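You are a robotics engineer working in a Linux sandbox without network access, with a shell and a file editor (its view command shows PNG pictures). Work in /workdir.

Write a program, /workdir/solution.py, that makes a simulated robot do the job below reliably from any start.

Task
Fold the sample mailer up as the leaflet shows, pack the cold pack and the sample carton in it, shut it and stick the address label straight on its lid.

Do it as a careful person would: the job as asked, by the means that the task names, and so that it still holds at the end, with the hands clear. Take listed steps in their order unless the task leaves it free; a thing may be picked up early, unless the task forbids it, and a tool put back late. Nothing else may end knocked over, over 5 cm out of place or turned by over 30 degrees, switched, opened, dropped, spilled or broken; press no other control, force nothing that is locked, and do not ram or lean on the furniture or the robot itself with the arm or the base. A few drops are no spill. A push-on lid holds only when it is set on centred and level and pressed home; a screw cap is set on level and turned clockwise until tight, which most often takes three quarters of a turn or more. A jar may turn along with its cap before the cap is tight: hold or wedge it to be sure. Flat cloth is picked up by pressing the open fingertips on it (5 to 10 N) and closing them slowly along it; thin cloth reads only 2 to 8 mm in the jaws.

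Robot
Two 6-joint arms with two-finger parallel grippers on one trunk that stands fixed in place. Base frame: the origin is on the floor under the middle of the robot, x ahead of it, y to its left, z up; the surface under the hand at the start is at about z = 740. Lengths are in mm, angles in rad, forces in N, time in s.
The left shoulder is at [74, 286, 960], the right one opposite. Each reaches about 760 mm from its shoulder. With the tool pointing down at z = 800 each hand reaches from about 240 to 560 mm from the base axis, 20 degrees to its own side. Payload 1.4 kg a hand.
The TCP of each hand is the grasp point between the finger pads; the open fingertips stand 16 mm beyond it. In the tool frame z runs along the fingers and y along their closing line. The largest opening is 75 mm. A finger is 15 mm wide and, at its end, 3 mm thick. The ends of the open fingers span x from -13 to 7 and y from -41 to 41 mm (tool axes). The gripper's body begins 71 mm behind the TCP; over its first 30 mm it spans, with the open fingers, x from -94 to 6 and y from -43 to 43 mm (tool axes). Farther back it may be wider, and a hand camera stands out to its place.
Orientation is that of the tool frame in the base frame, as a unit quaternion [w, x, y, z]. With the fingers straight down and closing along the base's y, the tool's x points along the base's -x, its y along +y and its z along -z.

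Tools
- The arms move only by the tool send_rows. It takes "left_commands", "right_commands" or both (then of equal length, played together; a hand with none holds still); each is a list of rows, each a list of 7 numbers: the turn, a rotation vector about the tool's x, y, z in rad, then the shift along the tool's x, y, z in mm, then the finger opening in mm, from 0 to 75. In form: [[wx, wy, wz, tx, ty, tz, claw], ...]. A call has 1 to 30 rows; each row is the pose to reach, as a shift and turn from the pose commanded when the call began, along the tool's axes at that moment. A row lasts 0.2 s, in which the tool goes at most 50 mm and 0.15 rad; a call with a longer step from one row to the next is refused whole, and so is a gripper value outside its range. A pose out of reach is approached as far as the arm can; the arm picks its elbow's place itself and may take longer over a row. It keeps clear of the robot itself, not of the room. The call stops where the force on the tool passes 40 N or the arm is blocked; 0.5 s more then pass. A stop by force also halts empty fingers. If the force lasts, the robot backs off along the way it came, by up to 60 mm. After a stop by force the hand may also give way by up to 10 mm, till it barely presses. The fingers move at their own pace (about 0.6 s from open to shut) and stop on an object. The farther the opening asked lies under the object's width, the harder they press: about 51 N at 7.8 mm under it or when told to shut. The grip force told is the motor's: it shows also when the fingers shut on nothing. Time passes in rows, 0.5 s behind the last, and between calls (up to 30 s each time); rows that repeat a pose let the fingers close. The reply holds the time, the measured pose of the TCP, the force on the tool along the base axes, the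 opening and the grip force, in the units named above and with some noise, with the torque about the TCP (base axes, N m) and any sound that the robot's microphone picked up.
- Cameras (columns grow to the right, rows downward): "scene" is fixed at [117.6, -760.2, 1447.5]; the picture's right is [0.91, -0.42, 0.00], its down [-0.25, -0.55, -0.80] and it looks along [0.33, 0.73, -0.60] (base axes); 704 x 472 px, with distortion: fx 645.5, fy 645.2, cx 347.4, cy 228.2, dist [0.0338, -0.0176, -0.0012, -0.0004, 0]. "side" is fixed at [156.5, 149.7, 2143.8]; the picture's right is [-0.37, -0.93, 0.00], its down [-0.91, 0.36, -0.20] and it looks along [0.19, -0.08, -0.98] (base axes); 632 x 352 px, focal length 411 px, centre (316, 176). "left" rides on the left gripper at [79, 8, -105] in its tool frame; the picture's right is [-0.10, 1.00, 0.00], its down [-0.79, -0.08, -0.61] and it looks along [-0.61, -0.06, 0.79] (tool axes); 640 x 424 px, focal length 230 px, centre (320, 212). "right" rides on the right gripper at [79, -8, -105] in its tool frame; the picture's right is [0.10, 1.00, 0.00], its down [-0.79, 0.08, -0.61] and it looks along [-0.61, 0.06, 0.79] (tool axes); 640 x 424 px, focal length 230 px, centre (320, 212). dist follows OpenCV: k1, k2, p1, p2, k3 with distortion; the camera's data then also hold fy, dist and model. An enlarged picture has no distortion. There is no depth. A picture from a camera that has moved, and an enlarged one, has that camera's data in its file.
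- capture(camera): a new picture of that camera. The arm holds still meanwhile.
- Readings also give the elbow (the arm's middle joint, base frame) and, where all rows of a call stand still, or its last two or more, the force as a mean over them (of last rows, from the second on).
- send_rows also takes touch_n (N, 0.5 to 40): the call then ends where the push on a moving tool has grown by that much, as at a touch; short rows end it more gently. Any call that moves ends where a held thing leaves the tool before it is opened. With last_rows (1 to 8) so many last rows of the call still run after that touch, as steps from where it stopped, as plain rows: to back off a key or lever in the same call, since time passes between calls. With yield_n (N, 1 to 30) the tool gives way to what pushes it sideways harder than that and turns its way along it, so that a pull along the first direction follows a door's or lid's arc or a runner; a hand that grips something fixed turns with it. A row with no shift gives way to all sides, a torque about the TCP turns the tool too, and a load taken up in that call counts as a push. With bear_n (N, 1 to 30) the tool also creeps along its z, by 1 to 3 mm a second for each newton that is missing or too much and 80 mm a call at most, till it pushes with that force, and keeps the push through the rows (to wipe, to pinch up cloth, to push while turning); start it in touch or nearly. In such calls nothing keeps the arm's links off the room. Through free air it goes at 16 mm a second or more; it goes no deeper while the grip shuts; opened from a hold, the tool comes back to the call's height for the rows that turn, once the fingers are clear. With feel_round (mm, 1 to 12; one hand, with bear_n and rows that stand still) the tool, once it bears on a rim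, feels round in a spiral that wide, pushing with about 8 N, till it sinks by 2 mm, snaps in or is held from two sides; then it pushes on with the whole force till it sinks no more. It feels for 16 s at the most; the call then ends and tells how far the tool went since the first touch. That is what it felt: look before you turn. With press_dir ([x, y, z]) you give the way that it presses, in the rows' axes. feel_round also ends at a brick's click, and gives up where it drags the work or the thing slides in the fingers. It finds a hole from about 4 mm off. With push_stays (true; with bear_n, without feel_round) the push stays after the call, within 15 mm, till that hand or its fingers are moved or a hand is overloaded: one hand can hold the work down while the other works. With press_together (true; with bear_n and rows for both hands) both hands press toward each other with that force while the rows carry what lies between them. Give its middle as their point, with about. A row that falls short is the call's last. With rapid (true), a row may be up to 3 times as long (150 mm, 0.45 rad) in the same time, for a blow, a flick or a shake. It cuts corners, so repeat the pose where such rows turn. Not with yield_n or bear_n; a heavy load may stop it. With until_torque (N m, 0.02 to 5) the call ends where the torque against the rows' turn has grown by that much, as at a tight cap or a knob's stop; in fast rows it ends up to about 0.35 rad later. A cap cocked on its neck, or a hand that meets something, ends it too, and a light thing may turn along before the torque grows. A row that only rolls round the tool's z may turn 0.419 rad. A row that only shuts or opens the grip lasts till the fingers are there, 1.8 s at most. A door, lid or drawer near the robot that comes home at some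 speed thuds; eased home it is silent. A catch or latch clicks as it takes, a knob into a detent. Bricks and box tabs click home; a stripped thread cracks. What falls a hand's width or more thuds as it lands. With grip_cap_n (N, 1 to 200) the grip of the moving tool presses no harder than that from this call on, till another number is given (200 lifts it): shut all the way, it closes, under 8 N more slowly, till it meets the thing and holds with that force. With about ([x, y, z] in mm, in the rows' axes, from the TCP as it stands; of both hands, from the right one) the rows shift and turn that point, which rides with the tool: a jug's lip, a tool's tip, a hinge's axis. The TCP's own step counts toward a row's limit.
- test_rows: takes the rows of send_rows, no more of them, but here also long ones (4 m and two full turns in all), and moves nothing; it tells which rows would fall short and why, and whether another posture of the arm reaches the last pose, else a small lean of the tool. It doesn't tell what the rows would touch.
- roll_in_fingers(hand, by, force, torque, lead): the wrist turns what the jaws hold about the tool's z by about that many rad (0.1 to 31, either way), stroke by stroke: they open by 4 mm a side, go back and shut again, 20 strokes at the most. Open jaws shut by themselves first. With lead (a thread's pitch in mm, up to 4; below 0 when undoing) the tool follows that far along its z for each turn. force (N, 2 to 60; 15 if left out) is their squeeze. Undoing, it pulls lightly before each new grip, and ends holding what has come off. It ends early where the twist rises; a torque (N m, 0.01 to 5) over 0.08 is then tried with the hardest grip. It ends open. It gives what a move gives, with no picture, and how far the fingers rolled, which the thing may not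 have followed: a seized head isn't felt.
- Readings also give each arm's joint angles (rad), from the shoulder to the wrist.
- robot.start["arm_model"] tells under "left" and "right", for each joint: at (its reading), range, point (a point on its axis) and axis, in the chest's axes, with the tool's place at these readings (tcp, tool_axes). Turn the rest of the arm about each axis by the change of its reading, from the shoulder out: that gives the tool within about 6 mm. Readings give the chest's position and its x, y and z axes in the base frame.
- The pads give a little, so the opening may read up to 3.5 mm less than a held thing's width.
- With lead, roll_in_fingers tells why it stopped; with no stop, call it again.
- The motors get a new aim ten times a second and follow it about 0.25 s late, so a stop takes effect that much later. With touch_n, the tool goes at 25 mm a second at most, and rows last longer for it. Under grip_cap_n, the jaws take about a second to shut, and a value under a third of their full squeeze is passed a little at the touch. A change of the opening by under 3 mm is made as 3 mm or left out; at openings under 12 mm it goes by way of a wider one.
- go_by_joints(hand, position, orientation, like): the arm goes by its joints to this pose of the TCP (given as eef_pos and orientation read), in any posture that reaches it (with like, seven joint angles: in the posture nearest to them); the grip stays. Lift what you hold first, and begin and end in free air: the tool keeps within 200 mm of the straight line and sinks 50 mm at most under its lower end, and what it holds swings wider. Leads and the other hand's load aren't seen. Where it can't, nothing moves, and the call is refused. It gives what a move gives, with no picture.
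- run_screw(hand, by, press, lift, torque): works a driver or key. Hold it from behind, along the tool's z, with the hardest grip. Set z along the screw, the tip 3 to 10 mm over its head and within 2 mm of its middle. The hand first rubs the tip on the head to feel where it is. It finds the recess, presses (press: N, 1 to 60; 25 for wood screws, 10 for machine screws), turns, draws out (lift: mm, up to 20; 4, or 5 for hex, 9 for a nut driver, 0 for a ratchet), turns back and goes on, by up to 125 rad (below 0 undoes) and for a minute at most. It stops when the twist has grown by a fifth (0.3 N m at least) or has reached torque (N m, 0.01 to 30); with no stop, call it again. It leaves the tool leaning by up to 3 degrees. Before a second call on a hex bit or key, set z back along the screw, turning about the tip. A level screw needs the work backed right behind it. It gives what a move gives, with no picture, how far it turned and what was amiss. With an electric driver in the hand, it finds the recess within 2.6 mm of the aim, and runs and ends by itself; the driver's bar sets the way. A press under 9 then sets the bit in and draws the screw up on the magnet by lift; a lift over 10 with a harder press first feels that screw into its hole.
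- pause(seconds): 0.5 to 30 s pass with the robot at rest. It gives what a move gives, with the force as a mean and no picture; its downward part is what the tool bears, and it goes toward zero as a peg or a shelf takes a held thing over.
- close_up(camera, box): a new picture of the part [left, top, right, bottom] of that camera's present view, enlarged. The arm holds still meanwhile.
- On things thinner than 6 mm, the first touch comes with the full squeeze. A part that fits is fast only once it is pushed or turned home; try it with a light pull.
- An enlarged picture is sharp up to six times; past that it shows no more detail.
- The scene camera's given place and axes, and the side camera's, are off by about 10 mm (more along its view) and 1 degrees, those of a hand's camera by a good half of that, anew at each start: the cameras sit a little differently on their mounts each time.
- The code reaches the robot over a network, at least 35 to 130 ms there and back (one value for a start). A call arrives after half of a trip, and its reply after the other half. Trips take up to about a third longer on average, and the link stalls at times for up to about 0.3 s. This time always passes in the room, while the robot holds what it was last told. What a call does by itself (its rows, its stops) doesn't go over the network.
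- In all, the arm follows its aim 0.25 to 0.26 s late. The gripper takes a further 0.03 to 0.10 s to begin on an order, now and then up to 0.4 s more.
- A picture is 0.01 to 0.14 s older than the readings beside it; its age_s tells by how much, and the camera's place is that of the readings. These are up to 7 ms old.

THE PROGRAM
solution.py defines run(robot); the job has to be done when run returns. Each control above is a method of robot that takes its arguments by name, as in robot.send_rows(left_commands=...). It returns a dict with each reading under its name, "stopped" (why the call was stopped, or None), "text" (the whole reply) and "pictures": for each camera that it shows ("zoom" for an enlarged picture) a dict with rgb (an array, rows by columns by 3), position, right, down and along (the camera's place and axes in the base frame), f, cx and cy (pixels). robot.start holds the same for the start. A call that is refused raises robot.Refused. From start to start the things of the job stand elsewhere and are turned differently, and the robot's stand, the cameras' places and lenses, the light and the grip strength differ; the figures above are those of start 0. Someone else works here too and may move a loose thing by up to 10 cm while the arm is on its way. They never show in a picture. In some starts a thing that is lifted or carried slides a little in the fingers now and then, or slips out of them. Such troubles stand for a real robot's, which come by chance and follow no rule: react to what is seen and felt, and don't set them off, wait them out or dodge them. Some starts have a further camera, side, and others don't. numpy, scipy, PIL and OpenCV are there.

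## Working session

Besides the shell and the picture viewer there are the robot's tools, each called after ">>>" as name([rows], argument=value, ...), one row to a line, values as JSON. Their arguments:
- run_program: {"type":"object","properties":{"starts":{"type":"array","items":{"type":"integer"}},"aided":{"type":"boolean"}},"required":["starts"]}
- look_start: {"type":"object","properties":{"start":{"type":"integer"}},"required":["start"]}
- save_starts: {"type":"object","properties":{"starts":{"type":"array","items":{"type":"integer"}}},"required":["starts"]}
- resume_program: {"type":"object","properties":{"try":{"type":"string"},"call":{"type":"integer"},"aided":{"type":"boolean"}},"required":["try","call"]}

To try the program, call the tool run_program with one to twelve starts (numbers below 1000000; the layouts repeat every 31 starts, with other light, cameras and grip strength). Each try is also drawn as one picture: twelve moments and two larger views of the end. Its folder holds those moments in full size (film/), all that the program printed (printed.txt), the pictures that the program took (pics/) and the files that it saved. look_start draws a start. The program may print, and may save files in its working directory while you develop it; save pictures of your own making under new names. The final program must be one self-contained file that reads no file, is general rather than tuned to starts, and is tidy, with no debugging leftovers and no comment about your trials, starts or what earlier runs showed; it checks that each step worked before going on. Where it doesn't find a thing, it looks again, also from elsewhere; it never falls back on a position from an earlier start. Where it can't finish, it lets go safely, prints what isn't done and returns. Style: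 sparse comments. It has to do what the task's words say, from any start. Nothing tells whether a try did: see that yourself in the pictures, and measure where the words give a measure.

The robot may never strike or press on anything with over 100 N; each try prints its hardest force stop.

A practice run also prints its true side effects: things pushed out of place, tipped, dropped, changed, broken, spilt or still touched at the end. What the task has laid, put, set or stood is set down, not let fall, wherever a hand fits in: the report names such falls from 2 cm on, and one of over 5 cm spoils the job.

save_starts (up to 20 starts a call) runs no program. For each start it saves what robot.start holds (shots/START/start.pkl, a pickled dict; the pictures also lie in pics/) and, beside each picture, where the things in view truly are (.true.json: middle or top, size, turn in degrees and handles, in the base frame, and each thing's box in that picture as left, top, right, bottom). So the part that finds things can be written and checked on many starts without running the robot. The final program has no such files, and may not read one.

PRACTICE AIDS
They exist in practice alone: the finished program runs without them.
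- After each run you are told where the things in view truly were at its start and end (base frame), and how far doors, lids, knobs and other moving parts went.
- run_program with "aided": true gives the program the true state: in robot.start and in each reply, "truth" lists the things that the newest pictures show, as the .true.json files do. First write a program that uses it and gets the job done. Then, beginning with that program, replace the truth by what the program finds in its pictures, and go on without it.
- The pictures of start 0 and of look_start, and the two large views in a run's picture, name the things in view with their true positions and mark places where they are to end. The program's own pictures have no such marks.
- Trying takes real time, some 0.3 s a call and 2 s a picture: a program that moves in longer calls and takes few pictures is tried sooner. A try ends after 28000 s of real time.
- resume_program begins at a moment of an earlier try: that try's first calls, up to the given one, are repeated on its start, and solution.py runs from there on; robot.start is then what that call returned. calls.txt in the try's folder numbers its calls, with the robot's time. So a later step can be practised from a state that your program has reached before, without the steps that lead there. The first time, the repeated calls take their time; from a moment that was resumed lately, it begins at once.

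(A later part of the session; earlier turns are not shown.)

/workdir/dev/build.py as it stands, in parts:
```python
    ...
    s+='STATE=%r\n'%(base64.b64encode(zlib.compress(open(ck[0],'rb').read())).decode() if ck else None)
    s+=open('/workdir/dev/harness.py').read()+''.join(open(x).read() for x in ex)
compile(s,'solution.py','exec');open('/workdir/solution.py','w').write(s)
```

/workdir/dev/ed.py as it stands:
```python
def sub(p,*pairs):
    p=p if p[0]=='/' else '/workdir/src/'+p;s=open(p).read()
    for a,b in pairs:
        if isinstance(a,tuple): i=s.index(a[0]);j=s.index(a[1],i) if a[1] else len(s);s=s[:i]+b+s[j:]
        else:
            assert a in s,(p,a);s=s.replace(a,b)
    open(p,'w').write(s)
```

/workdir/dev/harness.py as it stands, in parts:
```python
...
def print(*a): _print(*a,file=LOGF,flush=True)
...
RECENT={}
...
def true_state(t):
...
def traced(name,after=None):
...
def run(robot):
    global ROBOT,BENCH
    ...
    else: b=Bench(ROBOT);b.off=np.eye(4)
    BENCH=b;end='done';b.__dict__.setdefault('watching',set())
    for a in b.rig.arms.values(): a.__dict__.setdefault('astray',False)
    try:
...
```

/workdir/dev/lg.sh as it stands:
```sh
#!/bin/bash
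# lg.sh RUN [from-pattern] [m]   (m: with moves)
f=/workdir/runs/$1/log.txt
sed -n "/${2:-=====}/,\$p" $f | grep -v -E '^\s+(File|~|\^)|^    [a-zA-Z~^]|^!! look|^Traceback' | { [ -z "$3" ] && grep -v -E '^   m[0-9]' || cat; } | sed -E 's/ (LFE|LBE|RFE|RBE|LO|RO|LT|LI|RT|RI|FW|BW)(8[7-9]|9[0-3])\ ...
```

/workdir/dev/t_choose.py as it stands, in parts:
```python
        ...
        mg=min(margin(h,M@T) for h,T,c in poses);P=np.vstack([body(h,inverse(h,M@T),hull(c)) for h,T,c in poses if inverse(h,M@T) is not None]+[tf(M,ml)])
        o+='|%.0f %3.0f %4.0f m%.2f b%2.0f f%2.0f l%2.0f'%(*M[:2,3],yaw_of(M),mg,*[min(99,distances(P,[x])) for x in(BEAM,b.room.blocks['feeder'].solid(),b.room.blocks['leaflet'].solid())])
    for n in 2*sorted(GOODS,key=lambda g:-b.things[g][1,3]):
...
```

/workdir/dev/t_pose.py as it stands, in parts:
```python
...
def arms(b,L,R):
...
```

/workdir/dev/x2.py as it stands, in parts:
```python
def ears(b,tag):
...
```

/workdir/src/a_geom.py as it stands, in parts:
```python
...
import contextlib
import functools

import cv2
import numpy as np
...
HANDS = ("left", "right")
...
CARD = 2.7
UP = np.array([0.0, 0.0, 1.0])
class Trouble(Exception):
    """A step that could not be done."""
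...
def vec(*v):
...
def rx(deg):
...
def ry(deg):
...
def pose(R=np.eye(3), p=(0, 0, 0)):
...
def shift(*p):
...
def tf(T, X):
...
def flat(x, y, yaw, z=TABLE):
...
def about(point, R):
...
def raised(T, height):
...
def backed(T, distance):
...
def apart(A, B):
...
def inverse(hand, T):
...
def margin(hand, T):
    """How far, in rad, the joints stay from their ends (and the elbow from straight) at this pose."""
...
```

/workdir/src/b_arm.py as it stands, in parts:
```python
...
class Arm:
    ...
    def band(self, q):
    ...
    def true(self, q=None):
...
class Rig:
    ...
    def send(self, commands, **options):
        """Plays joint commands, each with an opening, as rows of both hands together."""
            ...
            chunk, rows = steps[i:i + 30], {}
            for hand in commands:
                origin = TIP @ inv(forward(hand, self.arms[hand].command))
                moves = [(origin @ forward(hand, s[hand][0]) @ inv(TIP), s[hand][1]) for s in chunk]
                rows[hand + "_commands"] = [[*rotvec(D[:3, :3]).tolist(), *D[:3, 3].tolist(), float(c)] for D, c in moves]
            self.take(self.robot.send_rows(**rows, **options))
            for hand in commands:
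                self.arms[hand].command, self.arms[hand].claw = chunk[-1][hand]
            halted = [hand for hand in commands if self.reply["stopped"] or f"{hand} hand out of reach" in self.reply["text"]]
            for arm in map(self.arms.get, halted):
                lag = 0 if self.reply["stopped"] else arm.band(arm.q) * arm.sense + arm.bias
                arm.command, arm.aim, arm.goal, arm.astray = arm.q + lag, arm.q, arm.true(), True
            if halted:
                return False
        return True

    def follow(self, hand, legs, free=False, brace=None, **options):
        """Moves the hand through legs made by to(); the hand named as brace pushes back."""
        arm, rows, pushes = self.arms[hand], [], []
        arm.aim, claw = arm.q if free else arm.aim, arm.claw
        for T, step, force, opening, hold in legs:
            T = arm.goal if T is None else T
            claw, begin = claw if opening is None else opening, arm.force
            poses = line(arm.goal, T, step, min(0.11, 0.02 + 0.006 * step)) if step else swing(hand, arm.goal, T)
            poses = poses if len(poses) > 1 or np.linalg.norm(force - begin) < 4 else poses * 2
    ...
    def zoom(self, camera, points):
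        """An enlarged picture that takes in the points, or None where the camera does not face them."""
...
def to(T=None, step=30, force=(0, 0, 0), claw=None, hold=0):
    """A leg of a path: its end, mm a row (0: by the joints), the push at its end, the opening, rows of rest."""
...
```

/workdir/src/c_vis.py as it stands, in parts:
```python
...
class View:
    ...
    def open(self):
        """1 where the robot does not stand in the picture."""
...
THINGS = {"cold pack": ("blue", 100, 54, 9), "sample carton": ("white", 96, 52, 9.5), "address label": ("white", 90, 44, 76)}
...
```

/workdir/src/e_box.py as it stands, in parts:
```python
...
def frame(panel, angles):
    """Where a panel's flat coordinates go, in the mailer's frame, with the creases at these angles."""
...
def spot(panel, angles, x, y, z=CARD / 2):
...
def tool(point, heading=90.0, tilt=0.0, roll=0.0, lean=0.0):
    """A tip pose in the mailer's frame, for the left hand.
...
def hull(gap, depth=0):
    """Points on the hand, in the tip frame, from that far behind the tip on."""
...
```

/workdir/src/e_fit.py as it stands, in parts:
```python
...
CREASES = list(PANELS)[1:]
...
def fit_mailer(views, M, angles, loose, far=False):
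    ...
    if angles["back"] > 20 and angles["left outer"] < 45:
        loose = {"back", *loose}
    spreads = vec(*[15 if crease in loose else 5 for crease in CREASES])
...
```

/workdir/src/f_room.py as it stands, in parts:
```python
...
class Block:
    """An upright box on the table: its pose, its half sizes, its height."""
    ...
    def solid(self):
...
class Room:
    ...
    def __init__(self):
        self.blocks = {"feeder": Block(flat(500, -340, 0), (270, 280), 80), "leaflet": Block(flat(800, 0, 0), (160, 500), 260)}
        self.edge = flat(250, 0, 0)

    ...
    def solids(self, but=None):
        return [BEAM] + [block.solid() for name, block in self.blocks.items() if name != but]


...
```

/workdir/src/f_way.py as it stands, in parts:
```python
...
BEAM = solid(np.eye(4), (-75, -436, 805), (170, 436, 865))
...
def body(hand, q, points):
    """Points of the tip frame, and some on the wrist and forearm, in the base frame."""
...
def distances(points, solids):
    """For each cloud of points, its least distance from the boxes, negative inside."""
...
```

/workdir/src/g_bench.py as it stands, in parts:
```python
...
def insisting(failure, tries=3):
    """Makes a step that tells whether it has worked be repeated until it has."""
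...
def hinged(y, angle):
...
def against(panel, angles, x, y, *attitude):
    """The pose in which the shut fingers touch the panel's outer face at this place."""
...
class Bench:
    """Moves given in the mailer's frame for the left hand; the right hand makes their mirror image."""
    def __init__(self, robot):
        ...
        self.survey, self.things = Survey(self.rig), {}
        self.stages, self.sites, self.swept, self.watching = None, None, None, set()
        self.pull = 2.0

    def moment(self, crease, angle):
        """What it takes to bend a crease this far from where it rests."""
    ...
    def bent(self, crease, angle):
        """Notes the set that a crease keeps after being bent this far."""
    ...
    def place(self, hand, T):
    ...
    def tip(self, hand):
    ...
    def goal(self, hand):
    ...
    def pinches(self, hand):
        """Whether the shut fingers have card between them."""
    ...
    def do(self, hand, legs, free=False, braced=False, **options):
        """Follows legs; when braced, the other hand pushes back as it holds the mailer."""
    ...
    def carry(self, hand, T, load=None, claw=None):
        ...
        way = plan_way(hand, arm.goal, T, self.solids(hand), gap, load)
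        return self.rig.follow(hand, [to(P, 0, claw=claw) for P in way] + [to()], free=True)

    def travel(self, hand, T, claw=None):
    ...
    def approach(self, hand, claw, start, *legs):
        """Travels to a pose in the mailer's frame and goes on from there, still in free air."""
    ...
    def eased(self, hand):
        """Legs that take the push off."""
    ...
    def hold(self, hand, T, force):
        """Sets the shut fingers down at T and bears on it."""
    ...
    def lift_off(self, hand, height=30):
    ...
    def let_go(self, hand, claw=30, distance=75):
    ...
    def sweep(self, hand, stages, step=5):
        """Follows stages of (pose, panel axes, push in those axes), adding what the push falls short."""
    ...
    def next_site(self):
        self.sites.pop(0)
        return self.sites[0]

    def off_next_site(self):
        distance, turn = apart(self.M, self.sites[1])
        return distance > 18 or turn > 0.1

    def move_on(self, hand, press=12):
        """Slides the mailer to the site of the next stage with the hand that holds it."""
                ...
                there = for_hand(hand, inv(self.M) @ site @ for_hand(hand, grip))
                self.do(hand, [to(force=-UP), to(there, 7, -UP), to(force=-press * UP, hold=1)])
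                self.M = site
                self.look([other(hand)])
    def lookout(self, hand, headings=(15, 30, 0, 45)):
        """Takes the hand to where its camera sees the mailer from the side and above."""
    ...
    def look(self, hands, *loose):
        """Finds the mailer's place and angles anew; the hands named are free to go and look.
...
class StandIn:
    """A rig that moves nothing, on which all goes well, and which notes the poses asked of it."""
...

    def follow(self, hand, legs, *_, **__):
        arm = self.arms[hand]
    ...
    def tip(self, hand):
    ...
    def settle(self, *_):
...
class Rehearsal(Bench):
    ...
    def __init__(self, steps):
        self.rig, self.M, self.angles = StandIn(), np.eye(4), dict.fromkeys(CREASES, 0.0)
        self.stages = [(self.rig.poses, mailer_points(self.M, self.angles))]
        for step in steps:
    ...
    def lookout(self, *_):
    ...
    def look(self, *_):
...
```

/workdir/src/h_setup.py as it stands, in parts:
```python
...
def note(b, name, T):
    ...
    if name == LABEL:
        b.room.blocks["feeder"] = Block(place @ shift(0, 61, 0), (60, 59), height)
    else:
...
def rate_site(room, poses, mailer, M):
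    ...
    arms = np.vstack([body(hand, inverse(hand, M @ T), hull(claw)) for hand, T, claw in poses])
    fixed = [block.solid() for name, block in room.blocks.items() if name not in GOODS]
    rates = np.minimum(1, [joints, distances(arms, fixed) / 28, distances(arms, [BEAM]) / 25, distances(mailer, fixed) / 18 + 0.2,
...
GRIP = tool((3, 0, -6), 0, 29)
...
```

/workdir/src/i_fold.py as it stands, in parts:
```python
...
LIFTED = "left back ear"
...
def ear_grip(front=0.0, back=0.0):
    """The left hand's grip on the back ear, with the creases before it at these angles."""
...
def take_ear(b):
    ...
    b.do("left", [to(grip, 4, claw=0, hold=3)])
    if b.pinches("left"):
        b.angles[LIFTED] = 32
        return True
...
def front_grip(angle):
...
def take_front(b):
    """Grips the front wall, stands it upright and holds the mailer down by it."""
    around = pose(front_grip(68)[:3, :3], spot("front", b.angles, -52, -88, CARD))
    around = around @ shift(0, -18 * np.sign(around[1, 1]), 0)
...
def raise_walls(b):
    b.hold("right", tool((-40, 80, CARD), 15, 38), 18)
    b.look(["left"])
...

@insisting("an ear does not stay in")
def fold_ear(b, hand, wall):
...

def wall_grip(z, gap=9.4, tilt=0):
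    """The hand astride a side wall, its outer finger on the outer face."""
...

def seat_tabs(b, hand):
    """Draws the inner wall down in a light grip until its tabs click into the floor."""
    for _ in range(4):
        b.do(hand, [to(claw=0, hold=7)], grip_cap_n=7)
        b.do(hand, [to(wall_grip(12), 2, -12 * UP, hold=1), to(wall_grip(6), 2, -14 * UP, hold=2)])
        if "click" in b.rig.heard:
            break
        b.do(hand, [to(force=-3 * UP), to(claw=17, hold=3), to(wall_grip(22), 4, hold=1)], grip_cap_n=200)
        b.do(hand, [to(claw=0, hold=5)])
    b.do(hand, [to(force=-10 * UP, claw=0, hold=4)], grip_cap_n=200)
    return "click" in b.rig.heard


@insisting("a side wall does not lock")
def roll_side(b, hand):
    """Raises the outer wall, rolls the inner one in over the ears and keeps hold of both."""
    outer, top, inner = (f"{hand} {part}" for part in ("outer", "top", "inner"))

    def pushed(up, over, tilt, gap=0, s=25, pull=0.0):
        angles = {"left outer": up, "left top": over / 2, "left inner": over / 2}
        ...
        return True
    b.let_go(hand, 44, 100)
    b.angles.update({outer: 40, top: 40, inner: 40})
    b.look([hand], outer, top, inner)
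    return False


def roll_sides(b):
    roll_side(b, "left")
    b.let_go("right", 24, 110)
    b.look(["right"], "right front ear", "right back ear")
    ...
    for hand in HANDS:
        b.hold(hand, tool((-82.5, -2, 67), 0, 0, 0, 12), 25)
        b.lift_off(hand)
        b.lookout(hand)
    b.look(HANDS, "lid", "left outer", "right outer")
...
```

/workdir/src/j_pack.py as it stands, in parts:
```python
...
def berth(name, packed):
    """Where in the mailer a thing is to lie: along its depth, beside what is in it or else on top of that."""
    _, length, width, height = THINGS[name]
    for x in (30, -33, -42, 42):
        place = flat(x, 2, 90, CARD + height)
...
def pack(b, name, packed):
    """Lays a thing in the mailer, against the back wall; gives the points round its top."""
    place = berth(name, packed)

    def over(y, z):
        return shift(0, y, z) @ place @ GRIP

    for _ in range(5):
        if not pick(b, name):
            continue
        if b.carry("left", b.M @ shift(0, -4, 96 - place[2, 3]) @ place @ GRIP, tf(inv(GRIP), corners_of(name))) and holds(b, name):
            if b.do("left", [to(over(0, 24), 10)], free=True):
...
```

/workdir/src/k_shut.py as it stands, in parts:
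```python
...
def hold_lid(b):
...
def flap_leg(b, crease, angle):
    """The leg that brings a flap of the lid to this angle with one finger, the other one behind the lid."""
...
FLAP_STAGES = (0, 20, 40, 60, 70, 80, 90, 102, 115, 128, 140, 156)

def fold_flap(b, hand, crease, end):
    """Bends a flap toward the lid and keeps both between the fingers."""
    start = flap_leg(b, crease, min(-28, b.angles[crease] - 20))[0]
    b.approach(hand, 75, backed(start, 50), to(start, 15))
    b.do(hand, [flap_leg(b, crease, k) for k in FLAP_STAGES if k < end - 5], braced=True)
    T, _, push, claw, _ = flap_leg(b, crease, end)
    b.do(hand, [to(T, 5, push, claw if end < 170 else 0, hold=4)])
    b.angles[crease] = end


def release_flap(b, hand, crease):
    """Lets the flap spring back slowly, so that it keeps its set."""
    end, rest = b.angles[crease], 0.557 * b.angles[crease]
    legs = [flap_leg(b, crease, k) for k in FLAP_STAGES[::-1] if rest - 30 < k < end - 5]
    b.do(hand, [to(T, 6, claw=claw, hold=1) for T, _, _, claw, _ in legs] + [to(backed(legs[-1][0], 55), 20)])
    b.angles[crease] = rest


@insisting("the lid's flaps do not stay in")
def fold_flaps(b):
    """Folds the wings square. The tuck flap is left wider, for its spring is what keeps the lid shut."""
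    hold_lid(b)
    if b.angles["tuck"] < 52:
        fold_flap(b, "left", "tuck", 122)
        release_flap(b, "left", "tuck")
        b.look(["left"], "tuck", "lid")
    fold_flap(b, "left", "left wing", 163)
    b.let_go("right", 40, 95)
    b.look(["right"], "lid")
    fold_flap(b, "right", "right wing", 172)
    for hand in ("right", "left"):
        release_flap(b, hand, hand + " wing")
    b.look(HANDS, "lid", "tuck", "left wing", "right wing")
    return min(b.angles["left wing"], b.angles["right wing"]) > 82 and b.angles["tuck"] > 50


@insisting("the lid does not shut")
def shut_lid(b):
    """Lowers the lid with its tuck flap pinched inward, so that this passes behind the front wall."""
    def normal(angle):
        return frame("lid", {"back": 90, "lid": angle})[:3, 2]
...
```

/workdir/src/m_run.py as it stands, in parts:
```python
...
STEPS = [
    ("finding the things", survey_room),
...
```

```bash
cd /workdir && cp -r src tmp/src_086 && cat > tmp/e1.py <<'E'
import sys;sys.path.insert(0,'/workdir/dev')
from ed import sub
sub('a_geom.py',("import functools\n","import functools\nimport re\n"))
sub('b_arm.py',(("            for hand in commands:\n                self.arms[hand].command, self.arms[hand].claw = chunk[-1][hand]","    def follow("),
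'''            for hand in commands:
                self.arms[hand].command, self.arms[hand].claw = chunk[-1][hand]
            if self.reply["stopped"]:
                return self.recover(steps[i:])
            short = [self.arms[hand] for hand in commands if f"{hand} hand out of reach" in self.reply["text"]]
            for arm in short:
                arm.command, arm.aim, arm.goal, arm.astray = arm.q + arm.band(arm.q) * arm.sense + arm.bias, arm.q, arm.true(), True
            if short:
                return False
        return True

    def recover(self, steps):
        """After a stop both arms are told where they are. The steps go on if only a thing has left the fingers."""
        slip = re.search(r"row (\\d+).*left the tool", self.reply["stopped"])
        rest = steps[min(int(slip[1]), len(steps) - 1):] if slip else [{}]
        commands = {hand: [step.get(hand, (arm.command, arm.claw)) for step in rest] for hand, arm in self.arms.items()}
        for hand, arm in self.arms.items():
            arm.command, arm.astray = arm.q, True
            if not slip and hand in steps[0]:
                arm.aim, arm.goal = arm.q, arm.true()
        return bool(slip) and self.send(commands)

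'''))
sub('e_fit.py',('loose = {"back", *loose}','loose = {"front", "back", *loose}'))
sub('g_bench.py',
("        self.stages, self.sites, self.swept, self.watching = None, None, None, set()\n        self.pull = 2.0\n",
 "        self.stages, self.sites, self.swept, self.stage = None, None, None, 0\n        self.watching, self.pull = set(), 2.0\n"),
("        return self.rig.follow(hand, [to(P, 0, claw=claw) for P in way] + [to()], free=True)\n",
 '''        done = self.rig.follow(hand, [to(P, 0, claw=claw) for P in way] + [to()], free=True)
        if abs(arm.command - arm.q).max() > 0.07:
            arm.goal, arm.astray, done = arm.true(), True, False
        return done
'''),
("        self.sites.pop(0)\n        return self.sites[0]\n","        self.stage += 1\n        return self.sites[self.stage]\n"),
("apart(self.M, self.sites[1])","apart(self.M, self.sites[self.stage + 1])"),
("                self.do(hand, [to(force=-UP), to(there, 7, -UP), to(force=-press * UP, hold=1)])\n",
 '''                self.do(hand, self.eased(hand) + [to(raised(grip, 5), 3), to(raised(there, 5), 7, hold=1)])
                self.rig.settle(hand, 2)
                self.do(hand, [to(there, 3, hold=1), to(force=-press * UP, hold=1)])
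'''),
("        self.rig, self.M, self.angles = StandIn(), np.eye(4), dict.fromkeys(CREASES, 0.0)\n",
 "        self.rig, self.M, self.angles, self.stage = StandIn(), np.eye(4), dict.fromkeys(CREASES, 0.0), 0\n"))
sub('h_setup.py',("Block(place @ shift(0, 61, 0), (60, 59), height)","Block(place @ shift(0, 52, 0), (60, 68), height)"))
sub('i_fold.py',
(('''    around = pose(front_grip(68)''','''    if b.pinches("left"):
        b.do("left", [to(front_grip(91)'''),
'''    grip = front_grip(max(68, b.angles["front"]))
    around = pose(grip[:3, :3], spot("front", b.angles, -52, -88, CARD))
    around = around @ shift(0, -np.interp(b.angles["front"], (45, 75), (18, 0)) * np.sign(around[1, 1]), 0)
    b.approach("left", 38, backed(around, 80), to(backed(around, 40), 15), to(around, 8))
    b.do("left", [to(grip, 4, -4 * UP, claw=0, hold=4)])
'''),
(('''@insisting("an ear does not stay in")''','''def wall_grip'''),
'''def walls_up(b):
    return min(b.angles["front"], b.angles["back"]) > 78


@insisting("an ear does not stay in")
def fold_ear(b, hand, wall):
    """Presses an ear flat against its wall, twice, so that it springs back to a right angle."""
    ear, model = f"{hand} {wall} ear", f"left {wall} ear"
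    end = 172 if wall == "back" else 166

    def pushed(k, share=1.0):
        angles = {**b.angles, model: k}
        if wall == "back":
            y, attitude = np.interp(k, (90, 140), (72, 66)), (np.interp(k, (0, 90, 165), (0, 30, 45)), 55, 75)
        else:
            y, attitude = -76, (np.interp(k, (0, 90, 165), (-10, 15, 6)), 45, 85)
        return against(model, angles, -127, y, *attitude), frame(model, angles)[:3, :3], share * b.moment(ear, k) / 42 * vec(0.2, 0, 1)

    start = pushed(min(0, b.angles[ear]) - 22)[0]
    b.approach(hand, 0, raised(backed(start, 60), 30), to(backed(start, 40), 20), to(start, 10))
    b.sweep(hand, [[pushed(k) for k in ks] for ks in EAR_STROKES(end)], 8)
    back = [pushed(*stage) for stage in ((145, 0.4), (120, 0.2), (95, 0), (70, 0))]
    b.do(hand, [to(T, 12, R @ push) for T, R, push in back] + [to(raised(backed(back[-1][0], 50), 30), 20)], braced=True)
    b.bent(ear, end - 4)
    b.angles["back"] -= 20 * (ear == "right back ear")
    b.look([hand], ear)
    return b.angles[ear] > 78 or hand == "left" and not walls_up(b)


def EAR_STROKES(end):
    return (0, 20, 40), (60, 80, 100), (120, 140), (155, end), (end, 145, 130, 145, 160, end), (end,)


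@insisting("the back wall leans out too far")
def stand_back(b):
    """Draws the back wall upright again by its right ear, which turns in a light grip."""
    def grip(angle):
        return tool(spot(LIFTED, {"back": angle, LIFTED: 90}, -122, 76), 0, 0, 90, 40)

    start = grip(b.angles["back"])
    b.approach("right", 32, backed(start, 95), to(backed(start, 45), 15), to(start, 7, hold=1))
    b.do("right", [to(claw=0, hold=8)], grip_cap_n=8)
    if b.pinches("right"):
        b.do("right", [to(grip(k), 3, rx(k) @ vec(0, -0.9, 0.4) * (k - 55) / 6, hold=2 * (k == 91)) for k in (77, 84, 91)], braced=True)
        b.angles["back"] = 82
    b.let_go("right", 32, 95)
    b.look(["right"], "right back ear")
    return b.angles["back"] > 75


def pinch_ears(b, middle):
    """Takes both right ears in one grip and draws them down, which stands the back wall upright."""
    def grip(z, y=0):
        return tool((-85, middle + y, z), 0, 0, 90, 35)

    b.approach("right", 34, backed(grip(18), 110), to(backed(grip(18), 50), 15), to(grip(14), 6))
    b.do("right", [to(grip(5), 3), to(force=-4 * UP, hold=1)])
    floor = b.tip("right")[2, 3]
    b.do("right", [to(grip(floor), 3), to(grip(floor + 7, 1), 3, hold=1)])
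    b.rig.settle("right", 0.7)
    b.do("right", [to(claw=0, hold=12)], grip_cap_n=5)
    b.do("right", [to(grip(floor), 2, -7 * UP, hold=1), to(force=-11 * UP, hold=1)])
    b.do("right", [to(force=-11 * UP, hold=5)], grip_cap_n=200)
    b.angles["back"] = 88


def join_ears(b):
    """Hands the mailer over to the right hand, which then keeps both walls up by their ears."""
    middle = 6
    for least in (84, 83, 78, 78, 78):
        for wall in ("back", "front"):
            if b.angles[f"right {wall} ear"] < 72:
                fold_ear(b, "right", wall)
            if b.angles["back"] < 75:
                stand_back(b)
        held = b.goal("left")
        b.do("left", [to(hinged(-59, -np.degrees(np.arctan(held[2, 1] / held[1, 1]))) @ held, 3, -10 * UP)])
        with contextlib.suppress(Miss):
            pinch_ears(b, middle)
            b.do("left", b.eased("left") + [to(claw=56, hold=5)])
            b.look([])
            if b.pinches("right") and walls_up(b) and b.angles["back"] > least:
                return b.let_go("left", 56)
            middle += 2 if b.angles["front"] > 78 else -3
            b.do("left", [to(force=-6 * UP, claw=0, hold=5)])
            b.let_go("right", 34, 110)
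            b.angles.update({"front": 90, "back": 82})
            b.look(["right"], "right back ear", "right front ear")
    raise Trouble("the right ears could not be gripped together")


def fold_ears(b):
    """Folds all four ears in. Where a wall gets away from the right hand, it is taken up again."""
    stage = b.stage
    for _ in range(3):
        b.move_on("left")
        join_ears(b)
        b.look(["left"])
        b.move_on("right")
        for wall in ("back", "front"):
            if walls_up(b) and b.angles[f"left {wall} ear"] < 78:
                fold_ear(b, "left", wall)
        if walls_up(b):
            return
        b.stage = stage - 1
        b.move_on("right")
        b.let_go("right", 34, 110)
        b.angles["front"] = 60
        b.look(HANDS)
        take_front(b)
        b.look(["right"], "right back ear", "right front ear")
    raise Trouble("the walls do not stay up by their ears")


'''),
(('''def seat_tabs''','''@insisting("a side wall does not lock")'''),
'''def seat_tabs(b, hand):
    """Draws the inner wall down in a light grip until its tabs click into the floor."""
    for grip in (7, 7, 11, 13):
        b.do(hand, [to(claw=0, hold=7)], grip_cap_n=grip)
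        b.do(hand, [to(wall_grip(12), 2, -1.7 * grip * UP, hold=1), to(wall_grip(6), 2, -2 * grip * UP, hold=2)])
        if "click" in b.rig.heard:
            break
        b.do(hand, [to(force=-3 * UP), to(claw=17, hold=3), to(wall_grip(22), 4, hold=1)], grip_cap_n=200)
        b.do(hand, [to(claw=0, hold=5)])
    b.do(hand, [to(force=-10 * UP, claw=0, hold=4)], grip_cap_n=200)
    return "click" in b.rig.heard


def press_top(b, hand):
    b.hold(hand, tool((-82.5, -2, 67), 0, 0, 0, 12), 25)
    b.lift_off(hand)


'''),
('''    b.let_go(hand, 44, 100)
    b.angles.update({outer: 40, top: 40, inner: 40})
    b.look([hand], outer, top, inner)
    return False
''','''    b.let_go(hand, 44, 100)
    b.look([hand], outer, top, inner)
    if b.angles[outer] < 80:
        return False
    press_top(b, hand)
    b.approach(hand, 30, backed(wall_grip(18), 80), to(wall_grip(18), 8))
    b.do(hand, [to(claw=0, hold=4), to(force=-10 * UP, hold=1)])
    return True
'''),
('''        b.hold(hand, tool((-82.5, -2, 67), 0, 0, 0, 12), 25)
        b.lift_off(hand)
        b.lookout(hand)''','''        press_top(b, hand)
        b.lookout(hand)'''))
sub('j_pack.py',("for x in (30, -33, -42, 42):","for x in (33, -34, -42, 42):"),
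('''    place = berth(name, packed)

    def over(y, z):
        return shift(0, y, z) @ place @ GRIP
''','''    place = berth(name, packed)
    x, floor = place[0, 3], place[2, 3] - THINGS[name][3]
    leaning = about((x - 26 * np.sign(x), 0, floor), ry(-np.sign(x) * max(0, abs(x) - 22) * 0.8))

    def over(y, z):
        return shift(0, y, z) @ leaning @ place @ GRIP
'''),
("b.M @ shift(0, -4, 96 - place[2, 3]) @ place @ GRIP,","b.M @ over(-4, 96 - place[2, 3]),"),
('"""Lays a thing in the mailer, against the back wall; gives the points round its top."""',
 '"""Lays a thing in the mailer, the hand leaning clear of the side wall; gives the points round its top."""'))
sub('k_shut.py',
(('''def fold_flap(''','''@insisting("the lid does not shut")'''),
'''def fold_flap(b, hand, crease, end):
    """Bends a flap toward the lid and keeps both between the fingers."""
    start = flap_leg(b, crease, min(-28, b.angles[crease] - 20))[0]
    b.approach(hand, 75, backed(start, 50), to(start, 15))
    b.do(hand, [flap_leg(b, crease, k) for k in FLAP_STAGES if k < end - 5] + [flap_leg(b, crease, end)[:4] + (4,)], braced=True)
    b.angles[crease] = end


def release_flap(b, hand, crease):
    """Presses a wing flat; lets the flap spring back slowly, so that it keeps its set."""
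    if crease != "tuck":
        b.do(hand, [to(flap_leg(b, crease, 172)[0], 5, claw=0, hold=4)])
        b.angles[crease] = 172
    end, rest = b.angles[crease], 0.557 * b.angles[crease]
    legs = [flap_leg(b, crease, k) for k in FLAP_STAGES[::-1] if rest - 30 < k < end - 5]
    b.do(hand, [to(T, 6, claw=claw, hold=1) for T, _, _, claw, _ in legs] + [to(backed(legs[-1][0], 55), 20)])
    b.angles[crease] = rest


@insisting("the lid's flaps do not stay in")
def fold_flaps(b):
    """Folds the wings square. The tuck flap is left wider, for its spring is what keeps the lid shut."""
    if b.angles["right wing"] < 25:
        hold_lid(b)
    else:
        fold_flap(b, "right", "right wing", 160)
    if b.angles["tuck"] < 52:
        fold_flap(b, "left", "tuck", 122)
        release_flap(b, "left", "tuck")
        b.look(["left"], "tuck", "lid")
    fold_flap(b, "left", "left wing", 160)
    if b.angles["right wing"] < 90:
        b.let_go("right", 40, 95)
        b.look(["right"], "lid")
        fold_flap(b, "right", "right wing", 160)
    for hand in ("right", "left"):
        release_flap(b, hand, hand + " wing")
    b.look(HANDS, "lid", "tuck", "left wing", "right wing")
    return min(b.angles["left wing"], b.angles["right wing"]) > 82 and b.angles["tuck"] > 50


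'''))
sub('/workdir/dev/harness.py',("b.__dict__.setdefault('watching',set())","b.__dict__.setdefault('stage',0)"))
E
python tmp/e1.py && python dev/build.py && head -12 dev/opt.py && (time python dev/t_choose.py 5 11 12 13 18 0)
```

```text
import glob,itertools,numpy as np
exec(''.join(open(f).read() for f in sorted(glob.glob('/workdir/src/?_*.py'))))
np.set_printoptions(precision=1,suppress=True,linewidth=200)
BALL=np.vstack([np.eye(3),-np.eye(3),[(a,b,c) for a in(-1,1) for b in(-1,1) for c in(-1,1)]]);BALL=BALL/np.linalg.norm(BALL,axis=1)[:,None]
PLACES=((380,0),(405,0),(380,80),(405,80))
def cloud(h,q,claw,depth=45):
    H=hull(claw);pts=links(h,q)[1]
    return np.vstack([tf(forward(h,q),H[H[:,2]<-depth])]+[p+38*BALL for p in(pts[3],pts[4],.7*pts[3]+.3*pts[2])])
def poly_dist(Q,poly):
    A=poly;B=np.roll(poly,-1,0);d=B-A;t=np.clip(((Q[:,None]-A)*d).sum(-1)/(d*d).sum(-1),0,1)
    dist=np.linalg.norm(Q[:,None]-A-t[...,None]*d,axis=-1).min(1)
    cr=((A[:,1]>Q[:,None,1])!=(B[:,1]>Q[:,None,1]))&(Q[:,None,0]<d[:,0]*(Q[:,None,1]-A[:,1])/(d[:,1]+1e-12)+A[:,0])
 5 12s |390  20  -90 m0.38 b99 f 4 l62|390  20  -90 m0.12 b46 f 4 l62|420  20  -80 m0.28 b23 f12 l99|390 200  -90 m0.19 b22 f14 l99|420 120  -80 m0.38 b37 f32 l99|420 120  -90 m0.76 b91 f52 l99|345  80  -90 m0.30 b27 f52 l99
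11 12s |435  80  -80 m0.38 b99 f13 l19|435  80  -80 m0.13 b86 f13 l19|435  80  -80 m0.20 b37 f13 l99|420 200  -90 m0.22 b51 f19 l99|420 120  -80 m0.38 b37 f55 l99|405 120  -90 m0.73 b77 f35 l99|345  80  -90 m0.30 b27 f45 l99 sa[310 416]>[320 511]
12 11s |405   0  -90 m0.38 b99 f21 l49|405   0  -90 m0.21 b61 f21 l49|405   0  -90 m0.28 b34 f25 l99|390 180  -90 m0.27 b22 f23 l99|405  40  -90 m0.38 b35 f46 l99|390  40  -90 m0.67 b63 f31 l99|375  80  -90 m0.23 b50 f19 l99 co[664 233]>[580 400] sa[510 472]>[500 500]
13 11s |435  60  -80 m0.48 b99 f16 l92|435  60  -80 m0.18 b86 f17 l92|435  40  -80 m0.27 b37 f12 l99|420 200  -90 m0.22 b51 f14 l99|435 120  -80 m0.34 b52 f40 l99|435 120  -90 m0.73 b99 f35 l99|420 140  -90 m0.12 b91 f25 l99 sa[422 481]>[420 500] co[609 322]>[600 520]
18 11s |360  40  -90 m0.42 b95 f 5 l99|360  40  -90 m0.06 b18 f 5 l99|390  20  -90 m0.19 b20 f 2 l99|360 220  -80 m0.20 b10 f15 l99|405  40  -90 m0.38 b35 f16 l99|405  40  -90 m0.73 b77 f16 l99|345  40  -90 m0.29 b27 f27 l99 co[595 405]>[600 440] sa[470 385]>[460 440]
 0 11s |405 -60  -90 m0.36 b99 f39 l16|405 -60  -90 m0.30 b61 f39 l16|405 -60  -90 m0.30 b34 f43 l99|405  80  -90 m0.59 b36 f34 l70|405  40  -90 m0.38 b35 f99 l99|405  40  -90 m0.73 b77 f48 l99|345  60  -90 m0.29 b27 f78 l99 co[280 188]>[280 280] sa[521 118]>[580 320]
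real	1m16.915s
user	1m16.583s
sys	0m0.123s
```

```bash
cd /workdir && ls runs/086_start5 runs/086_start5/film | head -50; dev/lg.sh 086_start5 "===== 3" m | sed -E 's/ dq.*//' | head -12; grep -E "sites|sight.*label|calibrated" runs/086_start5/log.txt
```

```text
runs/086_start5:
calls.txt
ck_1.pkl
ck_2.pkl
ck_3.pkl
film
film.png
log.txt
look138.pkl
look146.pkl
look154.pkl
pics
printed.txt
solution.py

runs/086_start5/film:
00_0s.png
01_21s.png
02_45s.png
03_60s.png
04_73s.png
05_92s.png
06_125s.png
07_147s.png
08_174s.png
09_194s.png
10_233s.png
11_270s.png
===== 3 raising the front and back walls
 m131 raise_walls r [-40 80 48] lag [-1 -1 1] F [0 0 0] g0
 m132 raise_walls r [-40 80 15] lag [-2 -4 -14] F [0 0 0] g0
 m133 raise_walls r [-40 80 48] lag [0 -1 1] F [0 0 0] g0
 m134 lookout r [-91 -33 215] lag [0 -1 -4] F [0 0 0] g60
 look 138 raise_walls share 0.90 moved (-0.8 -0.2 0.0) err (-1.1 0.2 0.2) |
!! miss hold_right something is in the right hand's way
 m139 raise_walls r [-40 80 48] lag [1 2 7] F [0 0 0] g0
 m140 raise_walls r [-40 80 15] lag [-2 -5 -15] F [0 0 0] g0
 m141 raise_walls r [-40 80 48] lag [1 1 6] F [0 0 0] g0
 m142 lookout r [-91 -33 215] lag [2 -1 -3] F [0 0 0] g60
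 look 146 raise_walls share 0.90 moved (0.0 -0.0 -0.0) err (-1.1 0.1 0.2) |
calibrated True (384 46 -11.1) vs true (-3.7 1.9 0.1)
  sight 43 find address label (531 -177 -90.0) true (534 -174 -88.9) z816 tilt 0
sites (420 20 -80.0) (420 20 -80.0) (420 20 -80.0) (360 200 -80.0) (390 60 -90.0) (390 60 -90.0) (345 60 -90.0)
calibrated True (421 17 -77.4) vs true (-1.8 -3.7 -0.2)
```

```bash
cd /workdir && ls runs/086_start5/pics | grep -E "^04[0-9]|^03[89]" | head; ls runs/086_start23/pics | grep -E "^0(3[6-9]|4)" | head -20; grep "sight.*label" runs/086_start23/log.txt; cat dev/mont.py
```

```text
039_right.json
039_right.png
042_zoom.json
042_zoom.png
043_zoom.json
043_zoom.png
044_scene.json
044_scene.png
045_side.json
045_side.png
036_right.json
036_right.png
038_right.json
038_right.png
041_zoom.json
041_zoom.png
042_zoom.json
042_zoom.png
043_scene.json
043_scene.png
044_side.json
044_side.png
047_left.json
047_left.png
  sight 43 find address label (418 -323 88.5) true (422 -322 -91.2) z816 tilt 0
import sys,cv2,numpy as np
# mont.py out cols scale gamma files...
out,cols,sc,g=sys.argv[1],int(sys.argv[2]),float(sys.argv[3]),float(sys.argv[4])
ims=[]
for f in sys.argv[5:]:
    im=cv2.imread(f); im=(255*(im/255.)**g).astype(np.uint8)
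    im=cv2.resize(im,None,fx=sc,fy=sc,interpolation=cv2.INTER_AREA if sc<1 else cv2.INTER_CUBIC)
    cv2.putText(im,f.split('/')[-1][:-4],(4,14),0,0.5,(0,255,255),1);ims.append(im)
H=max(i.shape[0] for i in ims);W=max(i.shape[1] for i in ims)
rows=(len(ims)+cols-1)//cols
M=np.zeros((H*rows,W*cols,3),np.uint8)
for k,i in enumerate(ims): M[k//cols*H:k//cols*H+i.shape[0],k%cols*W:k%cols*W+i.shape[1]]=i
cv2.imwrite(out,M)
```

```bash
cd /workdir && python dev/mont.py tmp/m.png 2 1 0.5 runs/086_start5/pics/039_right.png runs/086_start5/film/09_194s.png
```

```text
(no output)
```

View /workdir/tmp/m.png

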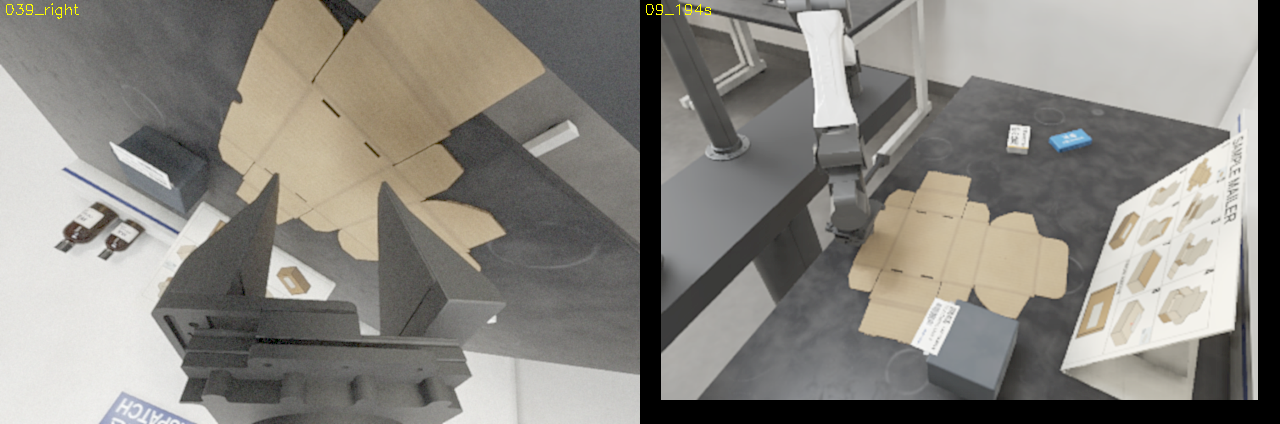

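```bash
cd /workdir && cat > tmp/e2.py <<'E'
import sys;sys.path.insert(0,'/workdir/dev')
from ed import sub
sub('h_setup.py',("Block(place @ shift(0, 52, 0), (60, 68), height)\n","Block(place @ shift(0, 61, 0), (60, 59), height)\n        b.room.overhang = [solid(b.things[name], (-47, -24, -3), (47, 22, 3))]\n"),
("fixed = [block.solid()","fixed = room.overhang + [block.solid()"))
sub('f_room.py',("self.edge = flat(250, 0, 0)","self.edge, self.overhang = flat(250, 0, 0), []"),("return [BEAM] + [block","return [BEAM] + self.overhang + [block"))
sub('/workdir/dev/harness.py',("b.__dict__.setdefault('stage',0)","b.__dict__.setdefault('stage',0);b.room.__dict__.setdefault('overhang',[])"))
sub('/workdir/dev/t_choose.py',("[min(99,distances(P,[x])) for x in(BEAM,b.room.blocks['feeder'].solid(),b.room.blocks['leaflet'].solid())])",
"[min(99,distances(P,x)) for x in([BEAM],[b.room.blocks['feeder'].solid()]+b.room.overhang,[b.room.blocks['leaflet'].solid()])])\n        W=[(distances(body(h,inverse(h,M@T),hull(c)),[b.room.blocks['feeder'].solid()]+b.room.overhang),h,T[:3,3]) for h,T,c in poses];w=min(W,key=lambda w:w[0])\n        if w[0]<16: o+=' %s%s'%(w[1][0],w[2].round().astype(int).tolist())"))
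E
python tmp/e2.py && (python dev/t_choose.py 5 11 12 & python dev/t_choose.py 13 18 23; wait)
```

```text
13 11s |420  20  -80 m0.52 b99 f14 l99 r[40, 80, 33]|420  20  -80 m0.14 b71 f31 l99|420  20  -80 m0.28 b23 f22 l99|420 200  -90 m0.22 b51 f22 l99|435 120  -80 m0.34 b52 f55 l99|435 120  -90 m0.73 b99 f32 l99|420 140  -90 m0.12 b91 f20 l99 sa[422 481]>[420 500] co[609 322]>[620 460]
 5 12s |435  80  -80 m0.38 b99 f15 l22 r[40, 80, 15]|435  80  -80 m0.13 b86 f15 l22|420   0  -80 m0.30 b23 f12 l99|405 200  -90 m0.20 b36 f17 l99|420 120  -80 m0.38 b37 f43 l99|420 120  -90 m0.76 b91 f44 l99|345  80  -90 m0.30 b27 f52 l99 co[607 479]>[600 520] sa[482 431]>[460 520]
18 11s |405  80  -80 m0.49 b99 f 3 l56 r[40, 80, 33]|405  80  -80 m0.07 b56 f10 l56|390  20  -90 m0.19 b20 f 5 l99|360 220  -80 m0.20 b10 f23 l99|405  40  -90 m0.38 b35 f29 l99|405  40  -90 m0.73 b77 f29 l99|345  40  -90 m0.29 b27 f30 l99 co[595 405]>[600 500] sa[470 385]>[460 500]
11 11s |435  80  -80 m0.38 b99 f13 l19|435  80  -80 m0.13 b86 f13 l19|390   0  -90 m0.24 b20 f31 l99|420 200  -90 m0.22 b51 f19 l99|420 120  -80 m0.38 b37 f55 l99|405 120  -90 m0.73 b77 f33 l99|345  80  -90 m0.30 b27 f43 l99 sa[310 416]>[320 511]
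23 11s |405 -20  -90 m0.43 b99 f16 l99|405 -20  -90 m0.26 b61 f16 l99|435  40  -80 m0.27 b37 f44 l99|435 100  -90 m0.50 b65 f43 l99|420  40  -90 m0.31 b46 f76 l99|360 140  -90 m0.54 b37 f31 l99|375 140  -80 m0.30 b37 f86 l99 sa[439 398]>[440 440] co[599 387]>[560 460]
12 11s |405   0  -90 m0.38 b99 f20 l49|405   0  -90 m0.21 b61 f34 l49|405   0  -90 m0.28 b34 f29 l99|390 180  -90 m0.27 b22 f22 l99|405  40  -90 m0.38 b35 f64 l99|390  40  -90 m0.67 b63 f31 l99|375 100  -90 m0.23 b50 f21 l99 co[664 233]>[580 400] sa[510 472]>[500 500]
```

```bash
cd /workdir && cat > tmp/t1.py <<'E'
import sys;sys.path.insert(0,'/workdir/dev')
from t_pose import *
class B: 
    place=Bench.place
b=B()
def edge(angle, out, up=0): return raised(tool(spot(LIFTED, {LIFTED: angle}, -140.4 - out, 84, 0), 0, 8, 90), up)
for att in ((15,38,0),(30,32,-30),(40,30,0),(50,28,0),(45,28,-20),(35,25,0),(60,30,0),(20,40,-30),(30,36,-15)):
    H=tool((-40,80,CARD),*att);o=str(att)+' cam %s '%tf(H,(79,0,-121)).round()
    for M in (flat(405,80,-80),flat(435,80,-80),flat(405,-60,-90),flat(360,40,-90),flat(420,20,-100)):
        b.M=M;o+=' |m%.2f a%d'%(margin('right',b.place('right',H)),min(min(arms(b,(L,0),(H,0))) for L in (edge(0,16),edge(45,2),ear_grip())))
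    print(o)
E
python tmp/t1.py
```

```text
Traceback (most recent call last):
  File "/workdir/tmp/t1.py", line 10, in <module>
    b.M=M;o+=' |m%.2f a%d'%(margin('right',b.place('right',H)),min(min(arms(b,(L,0),(H,0))) for L in (edge(0,16),edge(45,2),ear_grip())))
                                                               ~~~^^^^^^^^^^^^^^^^^^^^^^^^^^^^^^^^^^^^^^^^^^^^^^^^^^^^^^^^^^^^^^^^^^^^^^
  File "/workdir/tmp/t1.py", line 10, in <genexpr>
    b.M=M;o+=' |m%.2f a%d'%(margin('right',b.place('right',H)),min(min(arms(b,(L,0),(H,0))) for L in (edge(0,16),edge(45,2),ear_grip())))
                                                                       ~~~~^^^^^^^^^^^^^^^
  File "/workdir/dev/t_pose.py", line 10, in arms
    return [round(distances(body(h,A[h].q,hull(round(A[h].gap))),A[other(h)].solids()).item()) for h in HANDS]
                            ~~~~^^^^^^^^^^^^^^^^^^^^^^^^^^^^^^^^
  File "<string>", line 1194, in body
  File "<string>", line 144, in links
TypeError: unsupported operand type(s) for -: 'NoneType' and 'float'
```

```bash
cd /workdir && sed -i 's/flat(435,80,-80),flat(405,-60,-90),flat(360,40,-90),flat(420,20,-100)/flat(435,80,-80),flat(405,-60,-90),flat(390,20,-90)/' tmp/t1.py && python tmp/t1.py; grep -n "overhang" src/*.py; grep -n "def stand_back" src/*.py
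```

```text
(15, 38, 0) cam [-172.   45.   49.]  |m0.78 a102 |m0.53 a102 |m0.99 a101 |m1.07 a102
(30, 32, -30) cam [-166.   53.   69.]  |m0.91 a86 |m0.71 a86 |m0.96 a86 |m1.13 a86
(40, 30, 0) cam [-139.   -3.   68.]  |m0.78 a66 |m0.55 a66 |m1.27 a66 |m1.21 a66
(50, 28, 0) cam [-121.  -17.   72.]  |m0.74 a60 |m0.51 a60 |m1.28 a61 |m1.18 a60
(45, 28, -20) cam [-146.   13.   75.]  |m0.79 a67 |m0.57 a67 |m1.25 a67 |m1.21 a67
(35, 25, 0) cam [-141.   10.   79.]  |m0.57 a59 |m0.26 a58 |m1.21 a59 |m1.07 a58
(60, 30, 0) cam [-104.  -32.   68.]  |m0.83 a63 |m0.62 a63 |m1.22 a64 |m1.23 a63
(20, 40, -30) cam [-176.   73.   51.]  |m0.87 a100 |m0.84 a100 |m0.77 a99 |m0.96 a100
(30, 36, -15) cam [-165.   31.   56.]  |m0.95 a93 |m0.75 a93 |m1.15 a93 |m1.25 a93
src/f_room.py:25:        self.edge, self.overhang = flat(250, 0, 0), []
src/f_room.py:31:        return [BEAM] + self.overhang + [block.solid() for name, block in self.blocks.items() if name != but]
src/h_setup.py:43:        b.room.overhang = [solid(b.things[name], (-47, -24, -3), (47, 22, 3))]
src/h_setup.py:100:    fixed = room.overhang + [block.solid() for name, block in room.blocks.items() if name not in GOODS]
src/i_fold.py:221:def stand_back(b):
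```

```bash
cd /workdir && cat > tmp/e3.py <<'E'
import sys;sys.path.insert(0,'/workdir/dev')
from ed import sub
sub('i_fold.py',('tool((-40, 80, CARD), 15, 38), 18)','tool((-40, 80, CARD), 42, 31), 18)'),
('''    b.sweep(hand, [[pushed(k) for k in ks] for ks in EAR_STROKES(end)], 8)
''','''    strokes = (0, 20, 40), (60, 80, 100), (120, 140), (155, end), (end, 145, 130, 145, 160, end), (end,)
    b.sweep(hand, [[pushed(k) for k in ks] for ks in strokes], 8)
'''),
('''def EAR_STROKES(end):
    return (0, 20, 40), (60, 80, 100), (120, 140), (155, end), (end, 145, 130, 145, 160, end), (end,)


''',''))
open('/workdir/dev/harness.py','a').write('''def probe(b,*a):
    A={}
    for cam in ('left',*b.rig.mounts):
        if b.rig.zoom(cam,tf(b.M,[(-110,-70,30),(-60,70,30)])): A.update(true_state(RECENT)[1])
    return 'probe '+' '.join(f'{short(c)}={A[c]:.0f}' for c in ('front','back','left front ear','left back ear') if c in A)
traced('fold_ears',probe);STEPS[4]=(STEPS[4][0],fold_ears)
''')
E
python tmp/e3.py && python dev/build.py dev keep quiet && python dev/t_choose.py 18 5
```

```text
18 15s |405  80  -80 m0.49 b99 f10 l56|405  80  -80 m0.07 b56 f10 l56|390  20  -90 m0.19 b20 f 5 l99|360 220  -80 m0.20 b10 f23 l99|405  40  -90 m0.38 b35 f29 l99|405  40  -90 m0.73 b77 f29 l99|345  40  -90 m0.29 b27 f30 l99 co[595 405]>[600 500] sa[470 385]>[460 500]
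 5 15s |435  20  -80 m0.52 b99 f14 l18|435  20  -80 m0.20 b86 f14 l18|405   0  -90 m0.28 b34 f11 l99|405 200  -90 m0.20 b36 f17 l99|420 120  -80 m0.38 b37 f43 l99|420 120  -90 m0.76 b91 f44 l99|345  80  -90 m0.30 b27 f52 l99 sa[482 431]>[480 520]
```

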